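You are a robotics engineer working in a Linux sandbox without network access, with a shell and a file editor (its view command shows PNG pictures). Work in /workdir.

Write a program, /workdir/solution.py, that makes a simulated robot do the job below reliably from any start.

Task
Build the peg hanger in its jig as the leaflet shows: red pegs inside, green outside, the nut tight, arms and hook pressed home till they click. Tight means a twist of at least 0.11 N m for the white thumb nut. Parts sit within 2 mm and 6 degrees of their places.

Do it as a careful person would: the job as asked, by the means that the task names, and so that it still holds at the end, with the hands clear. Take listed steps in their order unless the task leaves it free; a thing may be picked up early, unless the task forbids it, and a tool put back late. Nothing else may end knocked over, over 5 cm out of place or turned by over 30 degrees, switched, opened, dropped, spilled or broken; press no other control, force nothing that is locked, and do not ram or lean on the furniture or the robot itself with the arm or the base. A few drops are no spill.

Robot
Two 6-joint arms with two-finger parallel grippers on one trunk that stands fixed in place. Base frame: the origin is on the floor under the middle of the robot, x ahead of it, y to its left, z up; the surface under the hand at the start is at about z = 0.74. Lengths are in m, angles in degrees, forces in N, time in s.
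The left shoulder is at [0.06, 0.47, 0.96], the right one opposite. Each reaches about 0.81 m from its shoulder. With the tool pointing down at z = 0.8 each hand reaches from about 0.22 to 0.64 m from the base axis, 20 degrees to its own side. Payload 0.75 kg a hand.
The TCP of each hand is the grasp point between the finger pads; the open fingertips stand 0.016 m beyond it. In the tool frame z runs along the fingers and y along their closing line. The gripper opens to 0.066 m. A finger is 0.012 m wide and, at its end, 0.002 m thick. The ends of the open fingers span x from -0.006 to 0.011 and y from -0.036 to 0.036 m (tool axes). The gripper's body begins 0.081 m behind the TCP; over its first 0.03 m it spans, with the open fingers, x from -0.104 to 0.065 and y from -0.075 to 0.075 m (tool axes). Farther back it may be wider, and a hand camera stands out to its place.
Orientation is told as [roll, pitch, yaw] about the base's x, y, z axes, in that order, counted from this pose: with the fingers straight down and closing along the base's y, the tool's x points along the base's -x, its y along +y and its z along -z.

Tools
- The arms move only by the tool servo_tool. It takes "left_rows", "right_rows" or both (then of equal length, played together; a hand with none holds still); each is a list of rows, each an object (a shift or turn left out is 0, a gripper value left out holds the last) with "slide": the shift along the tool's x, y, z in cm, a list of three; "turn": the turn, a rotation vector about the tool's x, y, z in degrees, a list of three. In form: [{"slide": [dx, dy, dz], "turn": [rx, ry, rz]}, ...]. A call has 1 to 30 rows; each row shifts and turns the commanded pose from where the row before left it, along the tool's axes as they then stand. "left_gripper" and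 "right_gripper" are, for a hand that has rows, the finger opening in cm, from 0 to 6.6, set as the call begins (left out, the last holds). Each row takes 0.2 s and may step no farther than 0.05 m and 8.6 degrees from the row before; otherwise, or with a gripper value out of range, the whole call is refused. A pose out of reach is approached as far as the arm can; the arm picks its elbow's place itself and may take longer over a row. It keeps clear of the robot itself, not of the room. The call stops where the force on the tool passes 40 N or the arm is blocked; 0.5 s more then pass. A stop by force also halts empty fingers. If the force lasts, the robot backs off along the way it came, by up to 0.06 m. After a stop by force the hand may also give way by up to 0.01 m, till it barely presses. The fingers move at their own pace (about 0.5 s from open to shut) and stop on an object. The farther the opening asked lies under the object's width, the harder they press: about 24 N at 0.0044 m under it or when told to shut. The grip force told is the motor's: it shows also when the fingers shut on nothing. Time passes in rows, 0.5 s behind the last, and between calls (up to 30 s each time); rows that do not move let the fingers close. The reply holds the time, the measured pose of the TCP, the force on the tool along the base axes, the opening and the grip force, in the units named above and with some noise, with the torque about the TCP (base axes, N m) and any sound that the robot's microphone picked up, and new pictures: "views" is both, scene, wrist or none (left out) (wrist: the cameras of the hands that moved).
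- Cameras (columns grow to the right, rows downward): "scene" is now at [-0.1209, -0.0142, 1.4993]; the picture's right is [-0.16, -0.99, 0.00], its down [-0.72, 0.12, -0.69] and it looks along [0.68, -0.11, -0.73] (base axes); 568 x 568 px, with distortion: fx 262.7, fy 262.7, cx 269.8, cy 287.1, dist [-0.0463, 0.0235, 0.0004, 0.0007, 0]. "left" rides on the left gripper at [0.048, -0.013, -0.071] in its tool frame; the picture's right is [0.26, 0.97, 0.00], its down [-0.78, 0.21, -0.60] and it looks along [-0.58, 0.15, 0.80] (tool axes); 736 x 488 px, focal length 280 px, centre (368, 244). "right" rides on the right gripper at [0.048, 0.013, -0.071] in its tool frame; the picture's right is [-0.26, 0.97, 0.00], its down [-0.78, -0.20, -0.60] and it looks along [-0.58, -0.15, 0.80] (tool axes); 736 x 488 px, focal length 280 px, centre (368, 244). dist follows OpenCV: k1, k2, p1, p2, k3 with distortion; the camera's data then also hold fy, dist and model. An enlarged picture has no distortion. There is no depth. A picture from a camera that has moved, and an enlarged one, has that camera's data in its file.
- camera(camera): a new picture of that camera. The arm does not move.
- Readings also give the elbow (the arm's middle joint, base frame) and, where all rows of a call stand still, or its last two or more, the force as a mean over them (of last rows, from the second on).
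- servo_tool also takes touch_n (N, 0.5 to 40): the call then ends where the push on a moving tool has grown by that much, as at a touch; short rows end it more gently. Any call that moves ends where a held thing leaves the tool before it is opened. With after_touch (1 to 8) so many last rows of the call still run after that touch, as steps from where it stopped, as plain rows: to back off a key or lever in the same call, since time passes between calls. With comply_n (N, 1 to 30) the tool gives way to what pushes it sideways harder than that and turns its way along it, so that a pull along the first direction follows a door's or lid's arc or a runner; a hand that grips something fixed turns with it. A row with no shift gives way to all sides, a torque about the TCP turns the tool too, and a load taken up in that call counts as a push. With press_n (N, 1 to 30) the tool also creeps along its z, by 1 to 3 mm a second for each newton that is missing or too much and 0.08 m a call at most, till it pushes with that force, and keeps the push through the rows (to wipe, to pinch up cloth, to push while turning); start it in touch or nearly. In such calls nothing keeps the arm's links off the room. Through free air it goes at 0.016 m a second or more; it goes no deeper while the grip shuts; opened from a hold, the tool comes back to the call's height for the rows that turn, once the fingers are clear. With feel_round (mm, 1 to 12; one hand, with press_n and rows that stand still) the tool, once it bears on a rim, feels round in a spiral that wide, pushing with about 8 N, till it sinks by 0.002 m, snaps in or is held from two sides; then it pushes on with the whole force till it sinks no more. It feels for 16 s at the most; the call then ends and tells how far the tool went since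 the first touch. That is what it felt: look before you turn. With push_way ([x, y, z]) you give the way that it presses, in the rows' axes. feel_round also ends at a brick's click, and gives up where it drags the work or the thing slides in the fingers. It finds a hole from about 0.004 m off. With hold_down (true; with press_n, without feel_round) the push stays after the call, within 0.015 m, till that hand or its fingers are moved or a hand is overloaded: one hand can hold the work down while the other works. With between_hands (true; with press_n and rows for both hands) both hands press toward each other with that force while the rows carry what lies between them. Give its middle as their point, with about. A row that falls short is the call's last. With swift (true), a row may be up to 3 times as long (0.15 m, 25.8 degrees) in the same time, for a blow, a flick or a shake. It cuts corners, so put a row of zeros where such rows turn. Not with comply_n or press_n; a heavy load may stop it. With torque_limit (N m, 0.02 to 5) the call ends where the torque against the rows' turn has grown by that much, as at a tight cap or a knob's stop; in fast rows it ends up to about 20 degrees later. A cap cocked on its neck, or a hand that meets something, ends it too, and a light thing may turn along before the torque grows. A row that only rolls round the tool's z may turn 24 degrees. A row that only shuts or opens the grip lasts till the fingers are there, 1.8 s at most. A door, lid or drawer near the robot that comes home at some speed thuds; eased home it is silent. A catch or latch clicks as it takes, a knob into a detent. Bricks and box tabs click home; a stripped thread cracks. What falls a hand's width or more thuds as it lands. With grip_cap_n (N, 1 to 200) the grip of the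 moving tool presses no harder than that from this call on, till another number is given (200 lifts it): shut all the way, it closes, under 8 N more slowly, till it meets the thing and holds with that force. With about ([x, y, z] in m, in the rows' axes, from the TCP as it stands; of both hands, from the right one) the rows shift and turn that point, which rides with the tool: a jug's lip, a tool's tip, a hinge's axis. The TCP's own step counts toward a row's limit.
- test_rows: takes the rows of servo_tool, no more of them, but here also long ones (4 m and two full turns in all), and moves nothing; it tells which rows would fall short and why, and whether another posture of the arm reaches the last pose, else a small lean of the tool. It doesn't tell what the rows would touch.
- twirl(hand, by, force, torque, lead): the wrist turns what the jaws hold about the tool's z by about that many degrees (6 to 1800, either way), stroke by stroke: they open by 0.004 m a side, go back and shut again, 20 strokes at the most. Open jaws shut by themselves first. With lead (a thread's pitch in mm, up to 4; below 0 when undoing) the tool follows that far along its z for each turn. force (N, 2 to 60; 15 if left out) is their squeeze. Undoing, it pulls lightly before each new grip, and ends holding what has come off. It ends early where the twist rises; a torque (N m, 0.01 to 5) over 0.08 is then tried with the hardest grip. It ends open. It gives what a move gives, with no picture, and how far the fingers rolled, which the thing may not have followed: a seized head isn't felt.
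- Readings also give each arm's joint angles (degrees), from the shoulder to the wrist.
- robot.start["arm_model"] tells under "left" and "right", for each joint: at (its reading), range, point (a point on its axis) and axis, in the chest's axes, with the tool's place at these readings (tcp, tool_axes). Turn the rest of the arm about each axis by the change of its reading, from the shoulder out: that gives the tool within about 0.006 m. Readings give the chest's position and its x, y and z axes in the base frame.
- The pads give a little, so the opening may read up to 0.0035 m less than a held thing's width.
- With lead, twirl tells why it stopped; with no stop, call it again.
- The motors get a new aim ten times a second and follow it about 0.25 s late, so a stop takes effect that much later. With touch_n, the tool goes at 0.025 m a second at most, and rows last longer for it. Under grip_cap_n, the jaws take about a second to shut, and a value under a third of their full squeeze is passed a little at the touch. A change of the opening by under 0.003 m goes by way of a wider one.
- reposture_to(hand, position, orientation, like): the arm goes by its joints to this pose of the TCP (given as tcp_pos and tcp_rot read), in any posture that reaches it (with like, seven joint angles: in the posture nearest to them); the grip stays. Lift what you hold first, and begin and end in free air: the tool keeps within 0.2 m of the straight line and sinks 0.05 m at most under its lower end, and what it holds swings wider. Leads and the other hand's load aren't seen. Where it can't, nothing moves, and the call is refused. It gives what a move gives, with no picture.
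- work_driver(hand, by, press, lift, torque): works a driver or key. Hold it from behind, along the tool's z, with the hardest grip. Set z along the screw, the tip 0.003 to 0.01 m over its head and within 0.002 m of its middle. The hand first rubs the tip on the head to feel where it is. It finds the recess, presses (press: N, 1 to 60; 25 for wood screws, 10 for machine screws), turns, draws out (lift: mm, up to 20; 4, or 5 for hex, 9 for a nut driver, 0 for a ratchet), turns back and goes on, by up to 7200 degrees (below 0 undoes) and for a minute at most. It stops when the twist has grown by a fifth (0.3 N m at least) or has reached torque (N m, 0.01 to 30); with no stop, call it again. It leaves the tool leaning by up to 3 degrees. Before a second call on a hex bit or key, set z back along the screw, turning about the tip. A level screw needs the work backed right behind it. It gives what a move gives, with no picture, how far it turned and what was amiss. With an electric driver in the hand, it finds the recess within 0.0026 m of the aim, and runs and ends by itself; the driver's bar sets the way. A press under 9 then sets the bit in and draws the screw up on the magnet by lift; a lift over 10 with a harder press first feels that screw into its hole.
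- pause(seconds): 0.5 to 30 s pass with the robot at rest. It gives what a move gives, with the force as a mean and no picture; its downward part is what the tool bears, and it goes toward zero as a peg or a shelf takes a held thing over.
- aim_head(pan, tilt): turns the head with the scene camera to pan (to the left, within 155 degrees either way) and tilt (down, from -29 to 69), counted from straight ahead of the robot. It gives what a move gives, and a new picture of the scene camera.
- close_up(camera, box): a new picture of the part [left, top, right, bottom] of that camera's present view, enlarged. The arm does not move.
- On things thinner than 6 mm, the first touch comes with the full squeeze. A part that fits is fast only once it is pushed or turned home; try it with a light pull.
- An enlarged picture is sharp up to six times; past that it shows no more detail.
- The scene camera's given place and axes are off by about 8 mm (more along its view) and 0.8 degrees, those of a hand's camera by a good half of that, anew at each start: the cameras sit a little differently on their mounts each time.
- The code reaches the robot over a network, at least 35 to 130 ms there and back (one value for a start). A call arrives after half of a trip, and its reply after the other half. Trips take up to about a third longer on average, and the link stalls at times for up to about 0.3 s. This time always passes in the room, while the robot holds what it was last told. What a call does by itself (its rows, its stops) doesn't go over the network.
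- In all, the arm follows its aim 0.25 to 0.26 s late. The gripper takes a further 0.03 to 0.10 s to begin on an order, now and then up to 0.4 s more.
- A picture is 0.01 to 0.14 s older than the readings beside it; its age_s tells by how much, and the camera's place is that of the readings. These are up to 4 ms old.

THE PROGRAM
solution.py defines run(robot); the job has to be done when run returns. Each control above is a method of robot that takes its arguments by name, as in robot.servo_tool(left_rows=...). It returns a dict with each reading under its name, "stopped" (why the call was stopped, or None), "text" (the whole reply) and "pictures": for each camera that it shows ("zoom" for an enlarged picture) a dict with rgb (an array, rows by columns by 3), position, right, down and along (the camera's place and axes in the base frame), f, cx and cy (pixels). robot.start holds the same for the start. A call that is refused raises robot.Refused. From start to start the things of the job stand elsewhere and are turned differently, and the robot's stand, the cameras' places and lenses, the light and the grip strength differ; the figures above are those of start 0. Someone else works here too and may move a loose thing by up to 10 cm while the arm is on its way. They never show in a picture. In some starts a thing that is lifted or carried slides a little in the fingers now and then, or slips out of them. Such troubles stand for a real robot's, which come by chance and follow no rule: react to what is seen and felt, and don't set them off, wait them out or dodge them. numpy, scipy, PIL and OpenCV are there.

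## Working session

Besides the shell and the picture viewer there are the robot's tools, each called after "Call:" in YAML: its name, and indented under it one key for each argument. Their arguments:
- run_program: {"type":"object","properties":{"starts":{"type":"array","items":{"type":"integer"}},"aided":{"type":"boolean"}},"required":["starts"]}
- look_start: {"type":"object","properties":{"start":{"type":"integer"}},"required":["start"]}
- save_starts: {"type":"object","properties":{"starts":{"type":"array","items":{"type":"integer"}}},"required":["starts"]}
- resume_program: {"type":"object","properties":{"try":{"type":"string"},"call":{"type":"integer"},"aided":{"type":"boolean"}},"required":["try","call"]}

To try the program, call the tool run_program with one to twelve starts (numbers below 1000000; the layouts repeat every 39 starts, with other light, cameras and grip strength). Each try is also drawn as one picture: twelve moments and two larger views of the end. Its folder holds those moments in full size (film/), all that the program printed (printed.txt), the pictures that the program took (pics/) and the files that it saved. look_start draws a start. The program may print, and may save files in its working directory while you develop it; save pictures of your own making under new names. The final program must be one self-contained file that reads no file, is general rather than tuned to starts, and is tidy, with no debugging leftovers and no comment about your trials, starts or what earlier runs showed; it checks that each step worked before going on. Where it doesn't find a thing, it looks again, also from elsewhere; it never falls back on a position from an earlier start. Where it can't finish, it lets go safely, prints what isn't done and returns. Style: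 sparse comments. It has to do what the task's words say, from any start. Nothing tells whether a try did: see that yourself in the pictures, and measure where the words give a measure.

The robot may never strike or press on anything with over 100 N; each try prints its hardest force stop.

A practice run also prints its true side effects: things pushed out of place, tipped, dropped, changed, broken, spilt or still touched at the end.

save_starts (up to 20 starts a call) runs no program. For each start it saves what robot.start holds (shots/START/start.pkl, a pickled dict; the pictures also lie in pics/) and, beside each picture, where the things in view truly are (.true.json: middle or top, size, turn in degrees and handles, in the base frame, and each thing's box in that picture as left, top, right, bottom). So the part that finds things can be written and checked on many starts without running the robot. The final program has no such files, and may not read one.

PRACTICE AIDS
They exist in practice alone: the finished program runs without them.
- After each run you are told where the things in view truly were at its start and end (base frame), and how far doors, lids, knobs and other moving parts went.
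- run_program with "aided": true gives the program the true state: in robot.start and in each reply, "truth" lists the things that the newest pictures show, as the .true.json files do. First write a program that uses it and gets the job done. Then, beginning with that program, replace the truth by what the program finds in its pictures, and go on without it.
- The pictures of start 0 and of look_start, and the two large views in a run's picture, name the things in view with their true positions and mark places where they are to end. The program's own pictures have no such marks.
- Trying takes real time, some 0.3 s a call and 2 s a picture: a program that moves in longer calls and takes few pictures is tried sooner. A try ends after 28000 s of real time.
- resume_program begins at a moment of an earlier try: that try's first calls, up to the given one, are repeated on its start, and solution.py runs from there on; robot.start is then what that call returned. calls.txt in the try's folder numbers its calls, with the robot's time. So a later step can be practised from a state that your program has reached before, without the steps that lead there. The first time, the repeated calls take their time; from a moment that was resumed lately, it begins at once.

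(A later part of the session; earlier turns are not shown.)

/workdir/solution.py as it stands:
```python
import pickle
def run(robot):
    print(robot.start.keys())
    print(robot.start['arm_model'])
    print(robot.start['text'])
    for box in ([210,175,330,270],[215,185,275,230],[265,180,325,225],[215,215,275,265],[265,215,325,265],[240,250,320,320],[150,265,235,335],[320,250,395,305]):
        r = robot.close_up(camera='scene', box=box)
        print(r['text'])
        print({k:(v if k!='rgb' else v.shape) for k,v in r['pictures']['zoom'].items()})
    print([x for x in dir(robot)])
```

View /workdir/runs/002_start0/film.png

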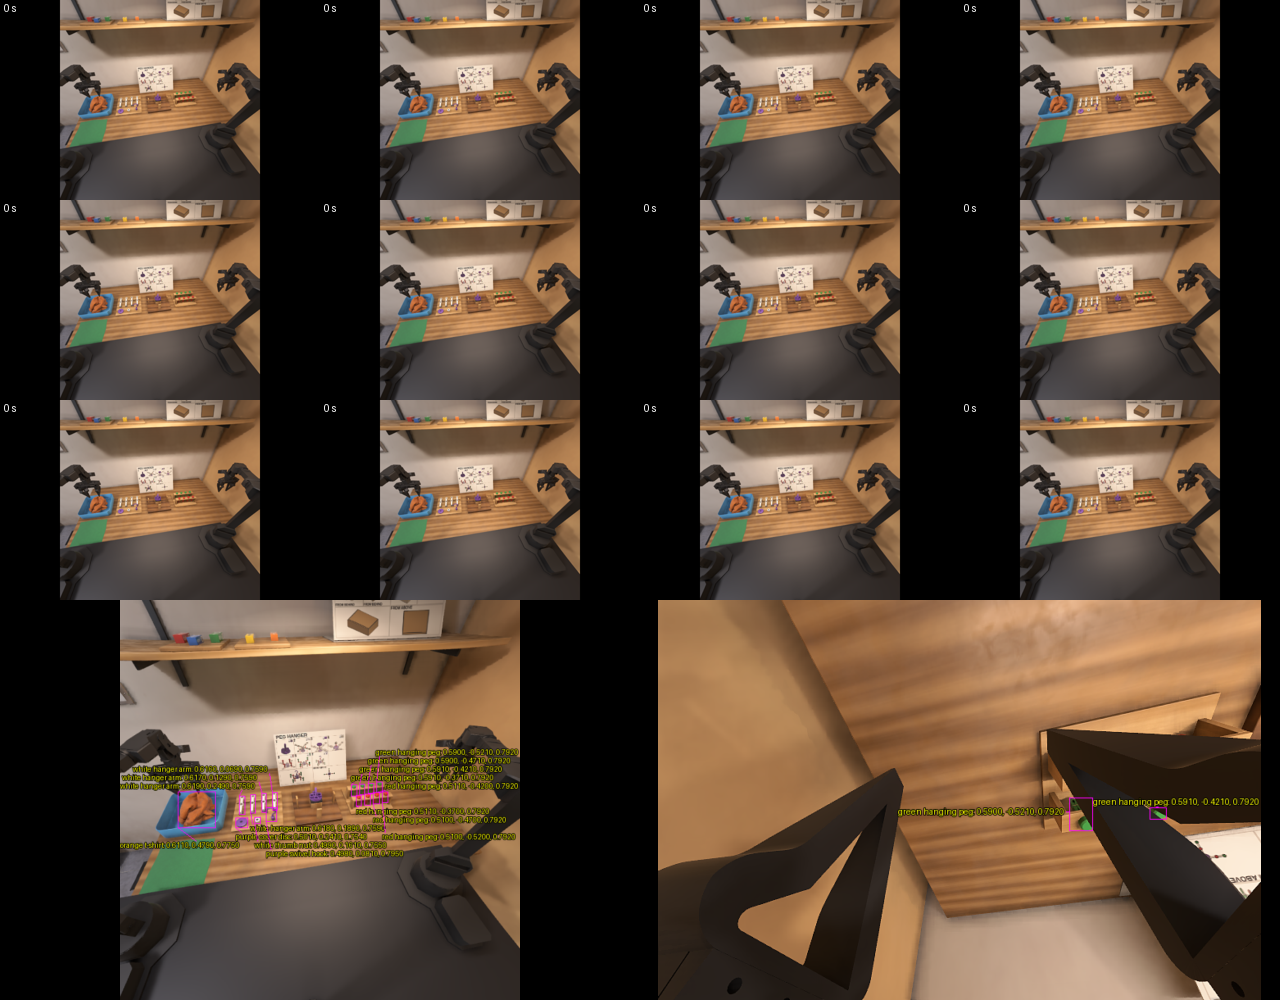

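```bash
mkdir -p /workdir/dev; cd /workdir/dev; cat > exp0.py <<'EOF'
import pickle, time
import numpy as np
from scipy.spatial.transform import Rotation as Rot
R0 = np.diag([-1., 1., -1.])
def mat(R, p):
    T = np.eye(4); T[:3,:3] = R; T[:3,3] = p; return T
def rpy(r): return Rot.from_euler('xyz', r, degrees=True).as_matrix() @ R0
def pose(p, yaw=0, pitch=0, roll=0): return mat(rpy([roll, pitch, yaw]), p)
LOG = []
class Bot:
    def __init__(s, robot):
        s.r = robot; s.last = robot.start; s.n = 0
        s.cmd = {h: s.meas(h) for h in ('left','right')}
    def meas(s, h): return mat(rpy(s.last[h+'_tcp_rot']), s.last[h+'_tcp_pos'])
    def call(s, name, **kw):
        t = time.time()
        r = getattr(s.r, name)(**kw); s.n += 1
        if 'left_tcp_pos' in r: s.last = r
        LOG.append(dict(n=s.n, name=name, kw=kw, wall=time.time()-t, cmd={h: T.copy() for h, T in s.cmd.items()}, reply={k: (v if k != 'pictures' else {c: {a: b for a, b in p.items() if a != 'rgb'} for c, p in v.items()}) for k, v in r.items()}))
        return r
    def rows(s, A, B, step=0.04, ang=7, still=0):
        w = Rot.from_matrix(A[:3,:3].T @ B[:3,:3]).as_rotvec(); d = B[:3,3]-A[:3,3]
        n = int(max(1, np.ceil(np.linalg.norm(d)/step), np.ceil(np.degrees(np.linalg.norm(w))/ang)))
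        out = []
        for i in range(n):
            R = A[:3,:3] @ Rot.from_rotvec(w*i/n).as_matrix()
            out.append(dict(slide=(R.T @ d/n*100).tolist(), turn=np.degrees(w/n).tolist()))
        return out + [dict(slide=[0,0,0], turn=[0,0,0])]*still
    def go(s, h, T, grip=None, step=0.04, ang=7, still=0, say=True, **kw):
        rows = s.rows(s.cmd[h], T, step, ang, still); s.cmd[h] = T.copy()
        if grip is not None: kw[h+'_gripper'] = grip*100
        for i in range(0, len(rows), 30):
            r = s.call('servo_tool', **{h+'_rows': rows[i:i+30]}, **kw)
        if say: s.say(h)
        return r
    def say(s, h):
        M = s.meas(h); T = s.cmd[h]; r = s.last
        print(s.n, h, 't', r['time'], 'pos', np.round(M[:3,3],4), 'err mm', np.round((M[:3,3]-T[:3,3])*1e3,1), 'deg', np.round(np.degrees(Rot.from_matrix(M[:3,:3]@T[:3,:3].T).as_rotvec()),1), 'F', r[h+'_ft_force'], 'q', r[h+'_joint angles'], 'w', r[h+'_width'], r['stopped'], 'wall %.2f' % LOG[-1]['wall'])
    def look(s, cam, p=None, half=100):
        if p is None: r = s.call('camera', camera=cam); s.pic = r['pictures'][cam]; print(s.n, 'camera', cam, 'wall %.2f' % LOG[-1]['wall']); return r
        c = s.pic; d = np.array(p)-c['position']; z = d @ c['along']
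        u = c['cx']+c['f']*(d@c['right'])/z; v = c['cy']+c['f']*(d@c['down'])/z
        H, W = c['rgb'].shape[:2]; hv = half*H/W
        u = min(max(u, half), W-half); v = min(max(v, hv), H-hv)
        r = s.call('close_up', camera=cam, box=[int(u-half), int(v-hv), int(u+half), int(v+hv)]); print(s.n, 'zoom', cam, r['text'], 'wall %.2f' % LOG[-1]['wall']); return r
def run(robot):
    b = Bot(robot)
    try: main(b)
    finally: pickle.dump(LOG, open('log.pkl','wb'))
EOF
cat > e1.py <<'EOF'
def main(b):
    for i in range(2): b.go('right', b.cmd['right'])
    print(b.last['text'])
    T = pose([0.45,-0.25,0.98], yaw=0)
    b.go('right', T)
    for i in range(2): b.go('right', T)
    for ax in range(3):
        for d in (1,1,1,1,1,1,-1,-1,-1,-1,-1,-1):
            T = T.copy(); T[ax,3] += d*0.001
            b.go('right', T)
    hub = [0.555,-0.15,0.83]
    b.go('right', pose([0.51,-0.17,0.93], yaw=0)); b.look('right'); b.look('right', hub, 110)
    b.go('right', pose([0.53,-0.17,0.915], yaw=120)); b.look('right'); b.look('right', hub, 130)
    b.go('right', pose([0.44,-0.15,0.90], yaw=0, pitch=-35)); b.look('right'); b.look('right', hub, 110)
    b.go('right', pose([0.47,-0.22,0.90], yaw=45, pitch=-35)); b.look('right'); b.look('right', hub, 110)
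    b.go('right', pose([0.47,-0.43,0.90], yaw=0)); b.look('right'); b.look('right', [0.51,-0.42,0.80], 110)
    b.go('right', pose([0.42,-0.43,0.85], yaw=0, pitch=-35)); b.look('right'); b.look('right', [0.51,-0.42,0.79], 130)
    b.go('right', pose([0.38,-0.2,0.95], yaw=0))
    b.go('left', pose([0.54,0.24,0.87], yaw=0)); b.look('left'); b.look('left', [0.62,0.22,0.76], 150)
    b.go('left', pose([0.46,0.18,0.87], yaw=0)); b.look('left'); b.look('left', [0.5,0.16,0.76], 80); b.look('left', [0.5,0.24,0.76], 100)
    b.go('left', pose([0.40,0.08,0.90], yaw=0, pitch=-25)); b.look('left'); b.look('left', [0.5,0.08,0.79], 130)
    b.go('left', pose([0.40,0.2,0.95], yaw=0))
    b.go('left', pose([0.60,0.32,0.91], yaw=-90, pitch=-20)); b.look('left'); b.look('left', [0.62,0.25,0.76], 160)
    b.go('left', pose([0.38,0.12,0.97], yaw=-90, pitch=-45)); b.look('left')
    b.go('right', pose([0.38,-0.2,0.95], yaw=90), grip=0.012); b.look('left'); b.look('right')
    b.look('scene'); b.look('scene', [0.38,-0.2,1.02], 60)
    print(b.call('test_rows', right_rows=[dict(slide=[0,-40,0])])['text'])
EOF
cat exp0.py e1.py > ../solution.py
```

```text
(no output)
```

Call:
run_program:
  starts: [0]
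  aided: true

```text
start 0: the program ran to its end; ended at 66 s after 82 calls; force stops 0; side effects: none; picture: runs/003_start0/film.png
truly, at the start (base frame, m): white hanger arm middle [0.619, 0.249, 0.759], turned -1.0 degrees; red hanging peg middle [0.511, -0.37, 0.792], turned -91.0 degrees; green hanging peg middle [0.591, -0.371, 0.792], turned -91.0 degrees; white hanger arm middle [0.618, 0.189, 0.759], turned -1.0 degrees; red hanging peg middle [0.511, -0.42, 0.792], turned -91.0 degrees; green hanging peg middle [0.591, -0.421, 0.792], turned -91.0 degrees; white hanger arm middle [0.617, 0.129, 0.759], turned -1.0 degrees; red hanging peg middle [0.51, -0.47, 0.792], turned -91.0 degrees; green hanging peg middle [0.59, -0.471, 0.792], turned -91.0 degrees; white hanger arm middle [0.616, 0.069, 0.759], turned -1.0 degrees; red hanging peg middle [0.51, -0.52, 0.792], turned -91.0 degrees; green hanging peg middle [0.59, -0.521, 0.792], turned -91.0 degrees; purple cover disc middle [0.501, 0.241, 0.754], turned 89.0 degrees; white thumb nut middle [0.499, 0.161, 0.755], turned 89.0 degrees; purple swivel hook middle [0.498, 0.081, 0.795], turned -91.0 degrees; orange t-shirt middle [0.611, 0.479, 0.775], its own corners (two of the hem, then the upper outer ends) [[0.583, 0.445, 0.746], [0.594, 0.503, 0.745], [0.579, 0.565, 0.745], [0.648, 0.431, 0.745]], the middle of its top edge [0.627, 0.535, 0.766], 20% lying open
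truly, at the end (base frame, m): white hanger arm middle [0.619, 0.249, 0.759], turned -1.0 degrees; red hanging peg middle [0.511, -0.37, 0.792], turned -91.0 degrees; green hanging peg middle [0.591, -0.371, 0.792], turned -91.0 degrees; white hanger arm middle [0.618, 0.189, 0.759], turned -1.0 degrees; red hanging peg middle [0.511, -0.42, 0.792], turned -91.0 degrees; green hanging peg middle [0.591, -0.421, 0.792], turned -91.0 degrees; white hanger arm middle [0.617, 0.129, 0.759], turned -1.0 degrees; red hanging peg middle [0.51, -0.47, 0.792], turned -91.0 degrees; green hanging peg middle [0.59, -0.471, 0.792], turned -91.0 degrees; white hanger arm middle [0.616, 0.069, 0.759], turned -1.0 degrees; red hanging peg middle [0.51, -0.52, 0.792], turned -91.0 degrees; green hanging peg middle [0.59, -0.521, 0.792], turned -91.0 degrees; purple cover disc middle [0.501, 0.241, 0.754], turned 89.0 degrees; white thumb nut middle [0.499, 0.161, 0.755], turned 89.0 degrees; purple swivel hook middle [0.498, 0.081, 0.795], turned -91.0 degrees; purple hanger hub middle [0.555, -0.15, 0.84], turned -90.0 degrees
ght 3.34 times; it has an f, cx and cy of its own wall 0.50
57 right t 48.6 pos [ 0.4257 -0.4359  0.852 ] err mm [ 5.7 -5.9  2. ] deg [-0.7  1.9 -0.6] F [4.8, 0.1, -1.4] q [8.3, 3.0, 0.0, 139.1, -46.1, 7.4, 52.9] w 0.0659 None wall 0.72
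58 camera right wall 0.59
59 zoom right 2.83 times; it has an f, cx and cy of its own wall 0.53
60 right t 50.7 pos [ 0.3852 -0.2069  0.95  ] err mm [ 5.2 -6.9  0. ] deg [-1.3  1.1  0.4] F [-3.3, -3.1, -1.1] q [39.1, 15.2, 0.0, 91.0, -0.4, 75.4, 38.8] w 0.0659 None wall 0.85
61 left t 52.5 pos [0.5386 0.2435 0.8713] err mm [-1.4  3.5  1.3] deg [ 0.1  0.5 -0.2] F [-7.0, 3.8, 0.3] q [25.3, 40.9, 0.0, 64.0, 0.1, 75.7, 25.0] w 0.0659 None wall 0.95
62 camera left wall 0.53
63 zoom left 2.45 times; it has an f, cx and cy of its own wall 0.45
64 left t 53.7 pos [0.4617 0.1804 0.8625] err mm [ 1.7  0.4 -7.5] deg [ 0.5  0.7 -0.5] F [6.9, -4.5, -1.7] q [35.8, 34.6, 0.0, 77.1, 0.0, 69.2, 35.3] w 0.0659 None wall 0.54
65 camera left wall 0.46
66 zoom left 4.60 times; it has an f, cx and cy of its own wall 0.40
67 zoom left 3.68 times; it has an f, cx and cy of its own wall 0.38
68 left t 55.2 pos [0.3993 0.0807 0.8904] err mm [-0.7  0.7 -9.6] deg [ 1.2  0.4 -0.1] F [3.8, -5.9, -0.7] q [56.9, 28.5, 0.0, 85.7, -25.7, 55.5, 69.3] w 0.0659 None wall 0.54
69 camera left wall 0.46
70 zoom left 2.83 times; it has an f, cx and cy of its own wall 0.49
71 left t 56.9 pos [0.4015 0.2012 0.9418] err mm [ 1.5  1.2 -8.2] deg [0.8 0.  0.1] F [3.1, -3.1, -1.0] q [38.5, 17.9, 0.0, 88.7, -0.6, 74.0, 38.8] w 0.0659 None wall 0.56
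72 left t 60.3 pos [0.5983 0.3208 0.9085] err mm [-1.7  0.8 -1.5] deg [0.1 0.3 0.6] F [-8.6, 0.5, -0.9] q [8.6, 42.8, 0.0, 55.4, 20.0, 79.3, -84.2] w 0.0659 None wall 1.48
73 camera left wall 0.56
74 zoom left 2.30 times; it has an f, cx and cy of its own wall 0.48
75 left t 62.5 pos [0.3805 0.1188 0.9647] err mm [ 0.5 -1.2 -5.3] deg [0.8 0.3 0. ] F [4.0, -2.9, 0.6] q [33.5, 11.2, 0.0, 105.5, 51.1, 48.4, -86.7] w 0.0659 None wall 0.89
76 camera left wall 0.80
77 right t 65.7 pos [ 0.3864 -0.204   0.9509] err mm [ 6.4 -4.   0.9] deg [-1.3  1.4 -0.3] F [-1.5, -0.7, -0.1] q [39.2, 15.9, 0.0, 90.0, -0.1, 76.1, -50.5] w 0.0122 None wall 1.19
78 camera left wall 0.63
79 camera right wall 0.53
80 camera scene wall 0.59
81 zoom scene 4.69 times; it has an f, cx and cy of its own wall 0.51
right hand would fall short: row 1 (row 1: the arm is stretched; short by 0.223 m and 0.0 degrees; no clear posture reaches the last pose from here)
```

```bash
cd /workdir; d=$(ls -d runs/* | tail -1); echo $d; cat $d/printed.txt; ls $d $d/pics
```

```text
runs/003_start0
1 right t 0.8 pos [ 0.3698 -0.6565  1.0158] err mm [-0.2  0.   0.1] deg [0. 0. 0.] F [-0.8, 0.9, -0.6] q [-31.0, 2.2, 0.0, 95.9, 0.0, 83.7, -30.9] w 0.0659 None wall 0.41
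2 right t 1.5 pos [ 0.3698 -0.6565  1.0158] err mm [-0.2  0.   0.1] deg [0. 0. 0.] F [-1.6, 1.5, -1.3] q [-31.0, 2.2, 0.0, 95.9, 0.0, 83.7, -30.9] w 0.0659 None wall 0.30
time: 1.5
left_tcp_pos: [0.4322, 0.3422, 1.0582]
left_tcp_rot: [0.3, 1.3, -0.2]
left_ft_force: [-1.1, 0.0, -0.4]
left_mean force: [-1.11, 0.57, -0.46]
left_ft_torque: [0.06, 0.03, 0.03]
left_width: 0.0659
left_finger_force: 0.0
left_joint angles: [18.9, 7.5, 0.0, 80.9, 0.2, 93.0, 18.6]
left_elbow: [0.153, 0.438, 1.2502]
right_tcp_pos: [0.3698, -0.6565, 1.0158]
right_tcp_rot: [0.9, 1.5, -0.2]
right_ft_force: [-1.6, 1.5, -1.3]
right_mean force: [-1.53, 0.56, -0.83]
right_ft_torque: [0.01, -0.04, 0.02]
right_width: 0.0659
right_finger_force: 0.1
right_joint angles: [-31.0, 2.2, 0.0, 95.9, 0.0, 83.7, -30.9]
right_elbow: [0.1211, -0.5071, 1.2581]
right joints allow a turn about the tool's z of: [200.0, -140.0]
chest position: [0.0, 0.0001, 0.9602]
chest axes: [[1.0, 0.0, 0.0], [0.0, 1.0, 0.0], [0.0, 0.0, 1.0]]
head pan, tilt: [-9.3, 46.5]
3 right t 4.3 pos [ 0.4476 -0.2552  0.9744] err mm [-2.4 -5.2 -5.6] deg [-1.1  0.3  0.2] F [-3.8, -3.0, -0.6] q [29.4, 18.2, 0.0, 81.8, -0.8, 80.8, 29.2] w 0.0659 None wall 1.14
4 right t 5.0 pos [ 0.4484 -0.2547  0.975 ] err mm [-1.6 -4.7 -5. ] deg [-1.1  0.2  0.1] F [-5.2, -3.2, -0.9] q [29.4, 18.4, 0.0, 81.5, -0.8, 80.9, 29.3] w 0.0659 None wall 0.32
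5 right t 5.8 pos [ 0.4484 -0.2546  0.975 ] err mm [-1.6 -4.6 -5. ] deg [-1.1  0.2  0.1] F [-5.0, -2.2, -1.4] q [29.4, 18.4, 0.0, 81.5, -0.8, 80.9, 29.3] w 0.0659 None wall 0.65
6 right t 6.5 pos [ 0.4493 -0.2542  0.975 ] err mm [-1.7 -4.2 -5. ] deg [-1.1  0.2  0.1] F [-5.3, -2.7, -1.2] q [29.4, 18.6, 0.0, 81.1, -0.8, 81.0, 29.3] w 0.0659 None wall 0.34
7 right t 7.3 pos [ 0.4503 -0.2537  0.975 ] err mm [-1.7 -3.7 -5. ] deg [-1.1  0.2  0.1] F [-4.7, -2.8, -2.0] q [29.4, 18.8, 0.0, 80.8, -0.8, 81.1, 29.3] w 0.0659 None wall 0.36
8 right t 8.0 pos [ 0.4514 -0.2532  0.9759] err mm [-1.6 -3.2 -4.1] deg [-1.1  0.3  0.1] F [-5.4, -2.6, -2.3] q [29.4, 19.0, 0.0, 80.4, -0.8, 81.4, 29.3] w 0.0659 None wall 0.33
9 right t 8.8 pos [ 0.4527 -0.2523  0.9752] err mm [-1.3 -2.3 -4.8] deg [-1.1  0.3  0.1] F [-5.1, -2.9, -1.5] q [29.4, 19.4, 0.0, 79.9, -0.8, 81.5, 29.3] w 0.0659 None wall 0.32
10 right t 9.5 pos [ 0.4534 -0.252   0.9761] err mm [-1.6 -2.  -3.9] deg [-1.1  0.3  0.1] F [-5.9, -2.6, -1.4] q [29.4, 19.5, 0.0, 79.6, -0.8, 81.7, 29.3] w 0.0659 None wall 0.35
11 right t 10.3 pos [ 0.4537 -0.2519  0.9759] err mm [-2.3 -1.9 -4.1] deg [-1.1  0.3  0.1] F [-5.8, -3.3, -0.9] q [29.4, 19.6, 0.0, 79.5, -0.8, 81.7, 29.3] w 0.0659 None wall 0.31
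12 right t 11.0 pos [ 0.4539 -0.2519  0.9759] err mm [-1.1 -1.9 -4.1] deg [-1.1  0.2  0.1] F [-1.2, -1.3, 0.9] q [29.4, 19.6, 0.0, 79.5, -0.8, 81.7, 29.3] w 0.0659 None wall 0.63
13 right t 11.8 pos [ 0.454  -0.2516  0.9756] err mm [ 0.  -1.6 -4.4] deg [-1.1  0.2  0.1] F [0.1, -0.6, 0.7] q [29.4, 19.6, 0.0, 79.5, -0.8, 81.6, 29.3] w 0.0659 None wall 0.34
14 right t 12.5 pos [ 0.454  -0.2517  0.9752] err mm [ 1.  -1.7 -4.8] deg [-1.1  0.2  0.1] F [3.5, 2.2, 1.0] q [29.4, 19.6, 0.0, 79.6, -0.8, 81.5, 29.3] w 0.0659 None wall 0.31
15 right t 13.3 pos [ 0.4534 -0.252   0.9742] err mm [ 1.4 -2.  -5.8] deg [-1.1  0.3  0.1] F [3.5, 2.0, 1.6] q [29.4, 19.6, 0.0, 79.8, -0.8, 81.5, 29.3] w 0.0659 None wall 0.30
16 right t 14.0 pos [ 0.4524 -0.2525  0.9727] err mm [ 1.4 -2.5 -7.3] deg [-1.2  0.5  0. ] F [3.7, 2.5, 1.2] q [29.4, 19.6, 0.0, 80.1, -0.8, 81.4, 29.4] w 0.0659 None wall 0.31
17 right t 14.8 pos [ 0.4518 -0.2532  0.9706] err mm [ 1.8 -3.2 -9.4] deg [-1.3  0.6  0. ] F [5.9, 2.6, 0.9] q [29.4, 19.6, 0.0, 80.5, -0.8, 81.2, 29.4] w 0.0659 None wall 0.36
18 right t 15.5 pos [ 0.4516 -0.2532  0.9704] err mm [ 1.6 -4.2 -9.6] deg [-1.4  0.7  0. ] F [3.7, 1.9, 0.9] q [29.4, 19.6, 0.0, 80.6, -0.8, 81.2, 29.4] w 0.0659 None wall 0.32
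19 right t 16.3 pos [ 0.4514 -0.2529  0.9704] err mm [ 1.4 -4.9 -9.6] deg [-1.4  0.7 -0.1] F [1.9, 0.4, -0.7] q [29.4, 19.5, 0.0, 80.6, -0.8, 81.2, 29.7] w 0.0659 None wall 0.57
20 right t 17.0 pos [ 0.451  -0.2524  0.9707] err mm [ 1.  -5.4 -9.3] deg [-1.4  0.6 -0.1] F [0.5, -0.3, -0.3] q [29.5, 19.5, 0.0, 80.6, -0.8, 81.2, 29.7] w 0.0659 None wall 0.32
21 right t 17.8 pos [ 0.4501 -0.2515  0.9707] err mm [ 0.1 -5.5 -9.3] deg [-1.4  0.7 -0.1] F [-0.9, -0.9, -1.7] q [29.7, 19.5, 0.0, 80.5, -0.8, 81.2, 29.9] w 0.0659 None wall 0.31
22 right t 18.5 pos [ 0.4496 -0.251   0.9708] err mm [-0.4 -6.  -9.2] deg [-1.4  0.7 -0.1] F [-1.7, -1.4, -1.4] q [29.7, 19.5, 0.0, 80.5, -0.8, 81.3, 29.9] w 0.0659 None wall 0.31
23 right t 19.2 pos [ 0.4492 -0.2496  0.9711] err mm [-0.8 -5.6 -8.9] deg [-1.4  0.7 -0.1] F [-3.4, -2.0, -2.1] q [29.9, 19.5, 0.0, 80.4, -0.8, 81.4, 30.1] w 0.0659 None wall 0.32
24 right t 20.0 pos [ 0.4492 -0.2495  0.9713] err mm [-0.8 -4.5 -8.7] deg [-1.4  0.7 -0.1] F [-1.0, -1.6, -1.7] q [30.0, 19.5, 0.0, 80.4, -0.9, 81.4, 30.1] w 0.0659 None wall 0.31
25 right t 20.7 pos [ 0.4492 -0.2494  0.9714] err mm [-0.8 -3.4 -8.6] deg [-1.4  0.7 -0.1] F [0.9, -0.7, -0.7] q [30.0, 19.5, 0.0, 80.4, -0.9, 81.4, 30.1] w 0.0659 None wall 0.30
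26 right t 21.5 pos [ 0.4493 -0.2494  0.9714] err mm [-0.7 -2.4 -8.6] deg [-1.4  0.7 -0.1] F [-1.2, -1.1, -0.8] q [30.0, 19.5, 0.0, 80.4, -0.9, 81.4, 30.1] w 0.0659 None wall 0.75
27 right t 22.2 pos [ 0.4495 -0.2493  0.9715] err mm [-0.5 -1.3 -8.5] deg [-1.3  0.6 -0.1] F [2.2, 0.8, -0.3] q [30.0, 19.5, 0.0, 80.4, -0.9, 81.3, 30.1] w 0.0659 None wall 0.31
28 right t 23.0 pos [ 0.4497 -0.2493  0.9715] err mm [-0.3 -0.3 -8.5] deg [-1.3  0.6  0. ] F [2.6, 2.1, 1.2] q [29.9, 19.5, 0.0, 80.4, -0.9, 81.3, 30.0] w 0.0659 None wall 0.41
29 right t 23.7 pos [ 0.4499 -0.2494  0.9719] err mm [-0.1  0.6 -8.1] deg [-1.3  0.5  0.1] F [3.8, 3.7, 0.7] q [29.9, 19.5, 0.0, 80.4, -0.9, 81.2, 29.9] w 0.0659 None wall 0.31
30 right t 24.5 pos [ 0.4499 -0.2496  0.9718] err mm [-0.1  0.4 -9.2] deg [-1.3  0.5  0.1] F [4.1, 4.0, 0.3] q [29.9, 19.5, 0.0, 80.4, -0.9, 81.2, 29.9] w 0.0659 None wall 0.31
31 right t 25.2 pos [ 0.4489 -0.2501  0.9717] err mm [ -1.1  -0.1 -10.3] deg [-1.5  0.8  0.1] F [2.8, 1.6, -1.3] q [29.9, 19.5, 0.0, 80.4, -0.9, 81.6, 29.9] w 0.0659 None wall 0.31
32 right t 26.0 pos [ 0.4489 -0.2501  0.9718] err mm [ -1.1  -0.1 -11.2] deg [-1.5  0.8  0. ] F [1.7, 2.2, -0.7] q [29.9, 19.5, 0.0, 80.4, -0.9, 81.6, 29.9] w 0.0659 None wall 0.31
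33 right t 26.7 pos [ 0.4479 -0.2511  0.972 ] err mm [ -2.1  -1.1 -12. ] deg [-1.6  1.   0. ] F [1.1, 0.6, -1.2] q [29.9, 19.4, 0.0, 80.4, -0.9, 81.8, 29.9] w 0.0659 None wall 0.58
34 right t 27.5 pos [ 0.4474 -0.2514  0.9722] err mm [ -2.6  -1.4 -12.8] deg [-1.7  1.2  0. ] F [0.0, 1.3, -2.9] q [29.8, 19.4, 0.0, 80.4, -0.9, 82.0, 29.9] w 0.0659 None wall 0.32
35 right t 28.2 pos [ 0.4474 -0.2514  0.9724] err mm [ -2.6  -1.4 -13.6] deg [-1.7  1.1  0. ] F [0.7, 0.1, -2.3] q [29.8, 19.4, 0.0, 80.4, -0.9, 82.0, 29.9] w 0.0659 None wall 0.32
36 right t 29.0 pos [ 0.4476 -0.2512  0.9726] err mm [ -2.4  -1.2 -12.4] deg [-1.6  1.1  0. ] F [1.1, 0.3, -2.3] q [29.8, 19.4, 0.0, 80.4, -0.9, 82.0, 29.9] w 0.0659 None wall 0.33
37 right t 29.7 pos [ 0.4479 -0.2511  0.9727] err mm [ -2.1  -1.1 -11.3] deg [-1.6  1.   0. ] F [0.6, 1.1, -0.5] q [29.8, 19.4, 0.0, 80.4, -0.9, 82.0, 29.9] w 0.0659 None wall 0.38
38 right t 30.5 pos [ 0.4482 -0.2506  0.9728] err mm [ -1.8  -0.6 -10.2] deg [-1.5  0.9  0. ] F [-0.3, 0.5, -1.2] q [29.8, 19.4, 0.0, 80.4, -0.9, 81.8, 29.9] w 0.0659 None wall 0.34
39 right t 31.2 pos [ 0.4491 -0.2506  0.9729] err mm [-0.9 -0.6 -9.1] deg [-1.4  0.7  0. ] F [1.5, 1.7, 0.2] q [29.8, 19.4, 0.0, 80.4, -0.9, 81.7, 29.9] w 0.0659 None wall 0.36
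40 right t 32.0 pos [ 0.4494 -0.2504  0.9729] err mm [-0.6 -0.4 -8.1] deg [-1.4  0.6  0. ] F [0.8, 0.4, 0.5] q [29.8, 19.4, 0.0, 80.4, -0.9, 81.6, 29.9] w 0.0659 None wall 0.63
41 right t 32.7 pos [ 0.4498 -0.2502  0.9729] err mm [-0.2 -0.2 -7.1] deg [-1.3  0.5  0. ] F [0.8, 0.3, 0.1] q [29.8, 19.4, 0.0, 80.4, -0.9, 81.4, 29.9] w 0.0659 None wall 0.44
42 right t 33.9 pos [ 0.5096 -0.1795  0.9217] err mm [-0.4 -9.5 -8.3] deg [-1.3  0.4  0. ] F [-7.5, -5.6, -0.1] q [33.2, 40.6, 0.0, 54.8, -0.9, 85.7, 33.2] w 0.0659 None wall 0.49
43 camera right wall 0.55
44 zoom right 3.34 times; it has an f, cx and cy of its own wall 0.47
45 right t 38.1 pos [ 0.5286 -0.1712  0.9091] err mm [-1.4 -1.2 -5.9] deg [-1.3 -0.1  0.1] F [-8.2, -5.5, -0.7] q [33.0, 46.4, 0.0, 46.5, -1.2, 87.8, -87.1] w 0.0659 None wall 1.63
46 camera right wall 0.87
47 zoom right 2.83 times; it has an f, cx and cy of its own wall 0.41
48 right t 42.4 pos [ 0.4423 -0.1547  0.8923] err mm [ 2.3 -4.7 -7.7] deg [-1.6  0.1  0. ] F [2.4, 1.7, -0.4] q [50.0, 21.4, 0.0, 101.3, -42.0, 42.5, 77.4] w 0.0659 None wall 1.68
49 camera right wall 0.56
50 zoom right 3.34 times; it has an f, cx and cy of its own wall 0.41
51 right t 44.5 pos [ 0.4691 -0.2246  0.8889] err mm [ -0.9  -4.6 -11.1] deg [-1.8  0.4  0.1] F [2.4, 1.7, -1.8] q [27.2, 14.1, 0.0, 112.9, 24.2, 22.4, -38.3] w 0.0659 None wall 0.87
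52 camera right wall 0.72
53 zoom right 3.34 times; it has an f, cx and cy of its own wall 0.42
54 right t 46.9 pos [ 0.4682 -0.4299  0.8995] err mm [-1.8  0.1 -0.5] deg [-0.8 -0.3  0.5] F [-3.9, -1.1, -0.5] q [6.0, 16.1, 0.0, 100.1, -0.9, 63.6, 5.8] w 0.0659 None wall 0.90
55 camera right wall 0.50
56 zoom right 3.34 times; it has an f, cx and cy of its own wall 0.50
57 right t 48.6 pos [ 0.4257 -0.4359  0.852 ] err mm [ 5.7 -5.9  2. ] deg [-0.7  1.9 -0.6] F [4.8, 0.1, -1.4] q [8.3, 3.0, 0.0, 139.1, -46.1, 7.4, 52.9] w 0.0659 None wall 0.72
58 camera right wall 0.59
59 zoom right 2.83 times; it has an f, cx and cy of its own wall 0.53
60 right t 50.7 pos [ 0.3852 -0.2069  0.95  ] err mm [ 5.2 -6.9  0. ] deg [-1.3  1.1  0.4] F [-3.3, -3.1, -1.1] q [39.1, 15.2, 0.0, 91.0, -0.4, 75.4, 38.8] w 0.0659 None wall 0.85
61 left t 52.5 pos [0.5386 0.2435 0.8713] err mm [-1.4  3.5  1.3] deg [ 0.1  0.5 -0.2] F [-7.0, 3.8, 0.3] q [25.3, 40.9, 0.0, 64.0, 0.1, 75.7, 25.0] w 0.0659 None wall 0.95
62 camera left wall 0.53
63 zoom left 2.45 times; it has an f, cx and cy of its own wall 0.45
64 left t 53.7 pos [0.4617 0.1804 0.8625] err mm [ 1.7  0.4 -7.5] deg [ 0.5  0.7 -0.5] F [6.9, -4.5, -1.7] q [35.8, 34.6, 0.0, 77.1, 0.0, 69.2, 35.3] w 0.0659 None wall 0.54
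65 camera left wall 0.46
66 zoom left 4.60 times; it has an f, cx and cy of its own wall 0.40
67 zoom left 3.68 times; it has an f, cx and cy of its own wall 0.38
68 left t 55.2 pos [0.3993 0.0807 0.8904] err mm [-0.7  0.7 -9.6] deg [ 1.2  0.4 -0.1] F [3.8, -5.9, -0.7] q [56.9, 28.5, 0.0, 85.7, -25.7, 55.5, 69.3] w 0.0659 None wall 0.54
69 camera left wall 0.46
70 zoom left 2.83 times; it has an f, cx and cy of its own wall 0.49
71 left t 56.9 pos [0.4015 0.2012 0.9418] err mm [ 1.5  1.2 -8.2] deg [0.8 0.  0.1] F [3.1, -3.1, -1.0] q [38.5, 17.9, 0.0, 88.7, -0.6, 74.0, 38.8] w 0.0659 None wall 0.56
72 left t 60.3 pos [0.5983 0.3208 0.9085] err mm [-1.7  0.8 -1.5] deg [0.1 0.3 0.6] F [-8.6, 0.5, -0.9] q [8.6, 42.8, 0.0, 55.4, 20.0, 79.3, -84.2] w 0.0659 None wall 1.48
73 camera left wall 0.56
74 zoom left 2.30 times; it has an f, cx and cy of its own wall 0.48
75 left t 62.5 pos [0.3805 0.1188 0.9647] err mm [ 0.5 -1.2 -5.3] deg [0.8 0.3 0. ] F [4.0, -2.9, 0.6] q [33.5, 11.2, 0.0, 105.5, 51.1, 48.4, -86.7] w 0.0659 None wall 0.89
76 camera left wall 0.80
77 right t 65.7 pos [ 0.3864 -0.204   0.9509] err mm [ 6.4 -4.   0.9] deg [-1.3  1.4 -0.3] F [-1.5, -0.7, -0.1] q [39.2, 15.9, 0.0, 90.0, -0.1, 76.1, -50.5] w 0.0122 None wall 1.19
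78 camera left wall 0.63
79 camera right wall 0.53
80 camera scene wall 0.59
81 zoom scene 4.69 times; it has an f, cx and cy of its own wall 0.51
right hand would fall short: row 1 (row 1: the arm is stretched; short by 0.223 m and 0.0 degrees; no clear posture reaches the last pose from here)
runs/003_start0:
calls.txt
film
film.png
log.pkl
pics
printed.txt
solution.py

runs/003_start0/pics:
000_left.json
000_left.png
000_right.json
000_right.png
000_scene.json
000_scene.png
049_right.json
049_right.png
050_zoom.json
050_zoom.png
053_right.json
053_right.png
054_zoom.json
054_zoom.png
056_right.json
056_right.png
057_zoom.json
057_zoom.png
060_right.json
060_right.png
061_zoom.json
061_zoom.png
063_right.json
063_right.png
064_zoom.json
064_zoom.png
066_right.json
066_right.png
067_zoom.json
067_zoom.png
071_left.json
071_left.png
072_zoom.json
072_zoom.png
074_left.json
074_left.png
075_zoom.json
075_zoom.png
076_zoom.json
076_zoom.png
078_left.json
078_left.png
079_zoom.json
079_zoom.png
083_left.json
083_left.png
084_zoom.json
084_zoom.png
087_left.json
087_left.png
089_left.json
089_left.png
090_right.json
090_right.png
091_scene.json
091_scene.png
092_zoom.json
092_zoom.png
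```

```bash
cd /workdir; cat > dev/mont.py <<'EOF'
import sys
from PIL import Image, ImageDraw
def mont(files, cols=2, out='/workdir/tmp/a.png', w=None):
    ims=[Image.open(f).convert('RGB') for f in files]
    if w: ims=[m.resize((w,int(m.height*w/m.width)),Image.LANCZOS) for m in ims]
    cw=max(m.width for m in ims); ch=max(m.height for m in ims)
    W=Image.new('RGB',(cw*cols,ch*((len(ims)+cols-1)//cols)))
    for i,(m,f) in enumerate(zip(ims,files)):
        ImageDraw.Draw(m).text((3,3),f.split('/')[-1],fill=(255,255,0))
        W.paste(m,((i%cols)*cw,(i//cols)*ch))
    W.save(out)
if __name__=='__main__':
    out,cols,w=sys.argv[1],int(sys.argv[2]),int(sys.argv[3])
    mont(sys.argv[4:],cols,'/workdir/tmp/'+out+'.png',w or None)
EOF
cd runs/003_start0/pics; python3 ../../../dev/mont.py a 2 0 049*.png 050*.png 054*.png 057*.png 060*.png 061*.png;  python3 ../../../dev/mont.py b 2 0 064*.png 067*.png 072*.png 075*.png 079*.png 084*.png;  python3 ../../../dev/mont.py c 2 0 076*.png 089*.png 090*.png 092*.png
```

```text
(no output)
```

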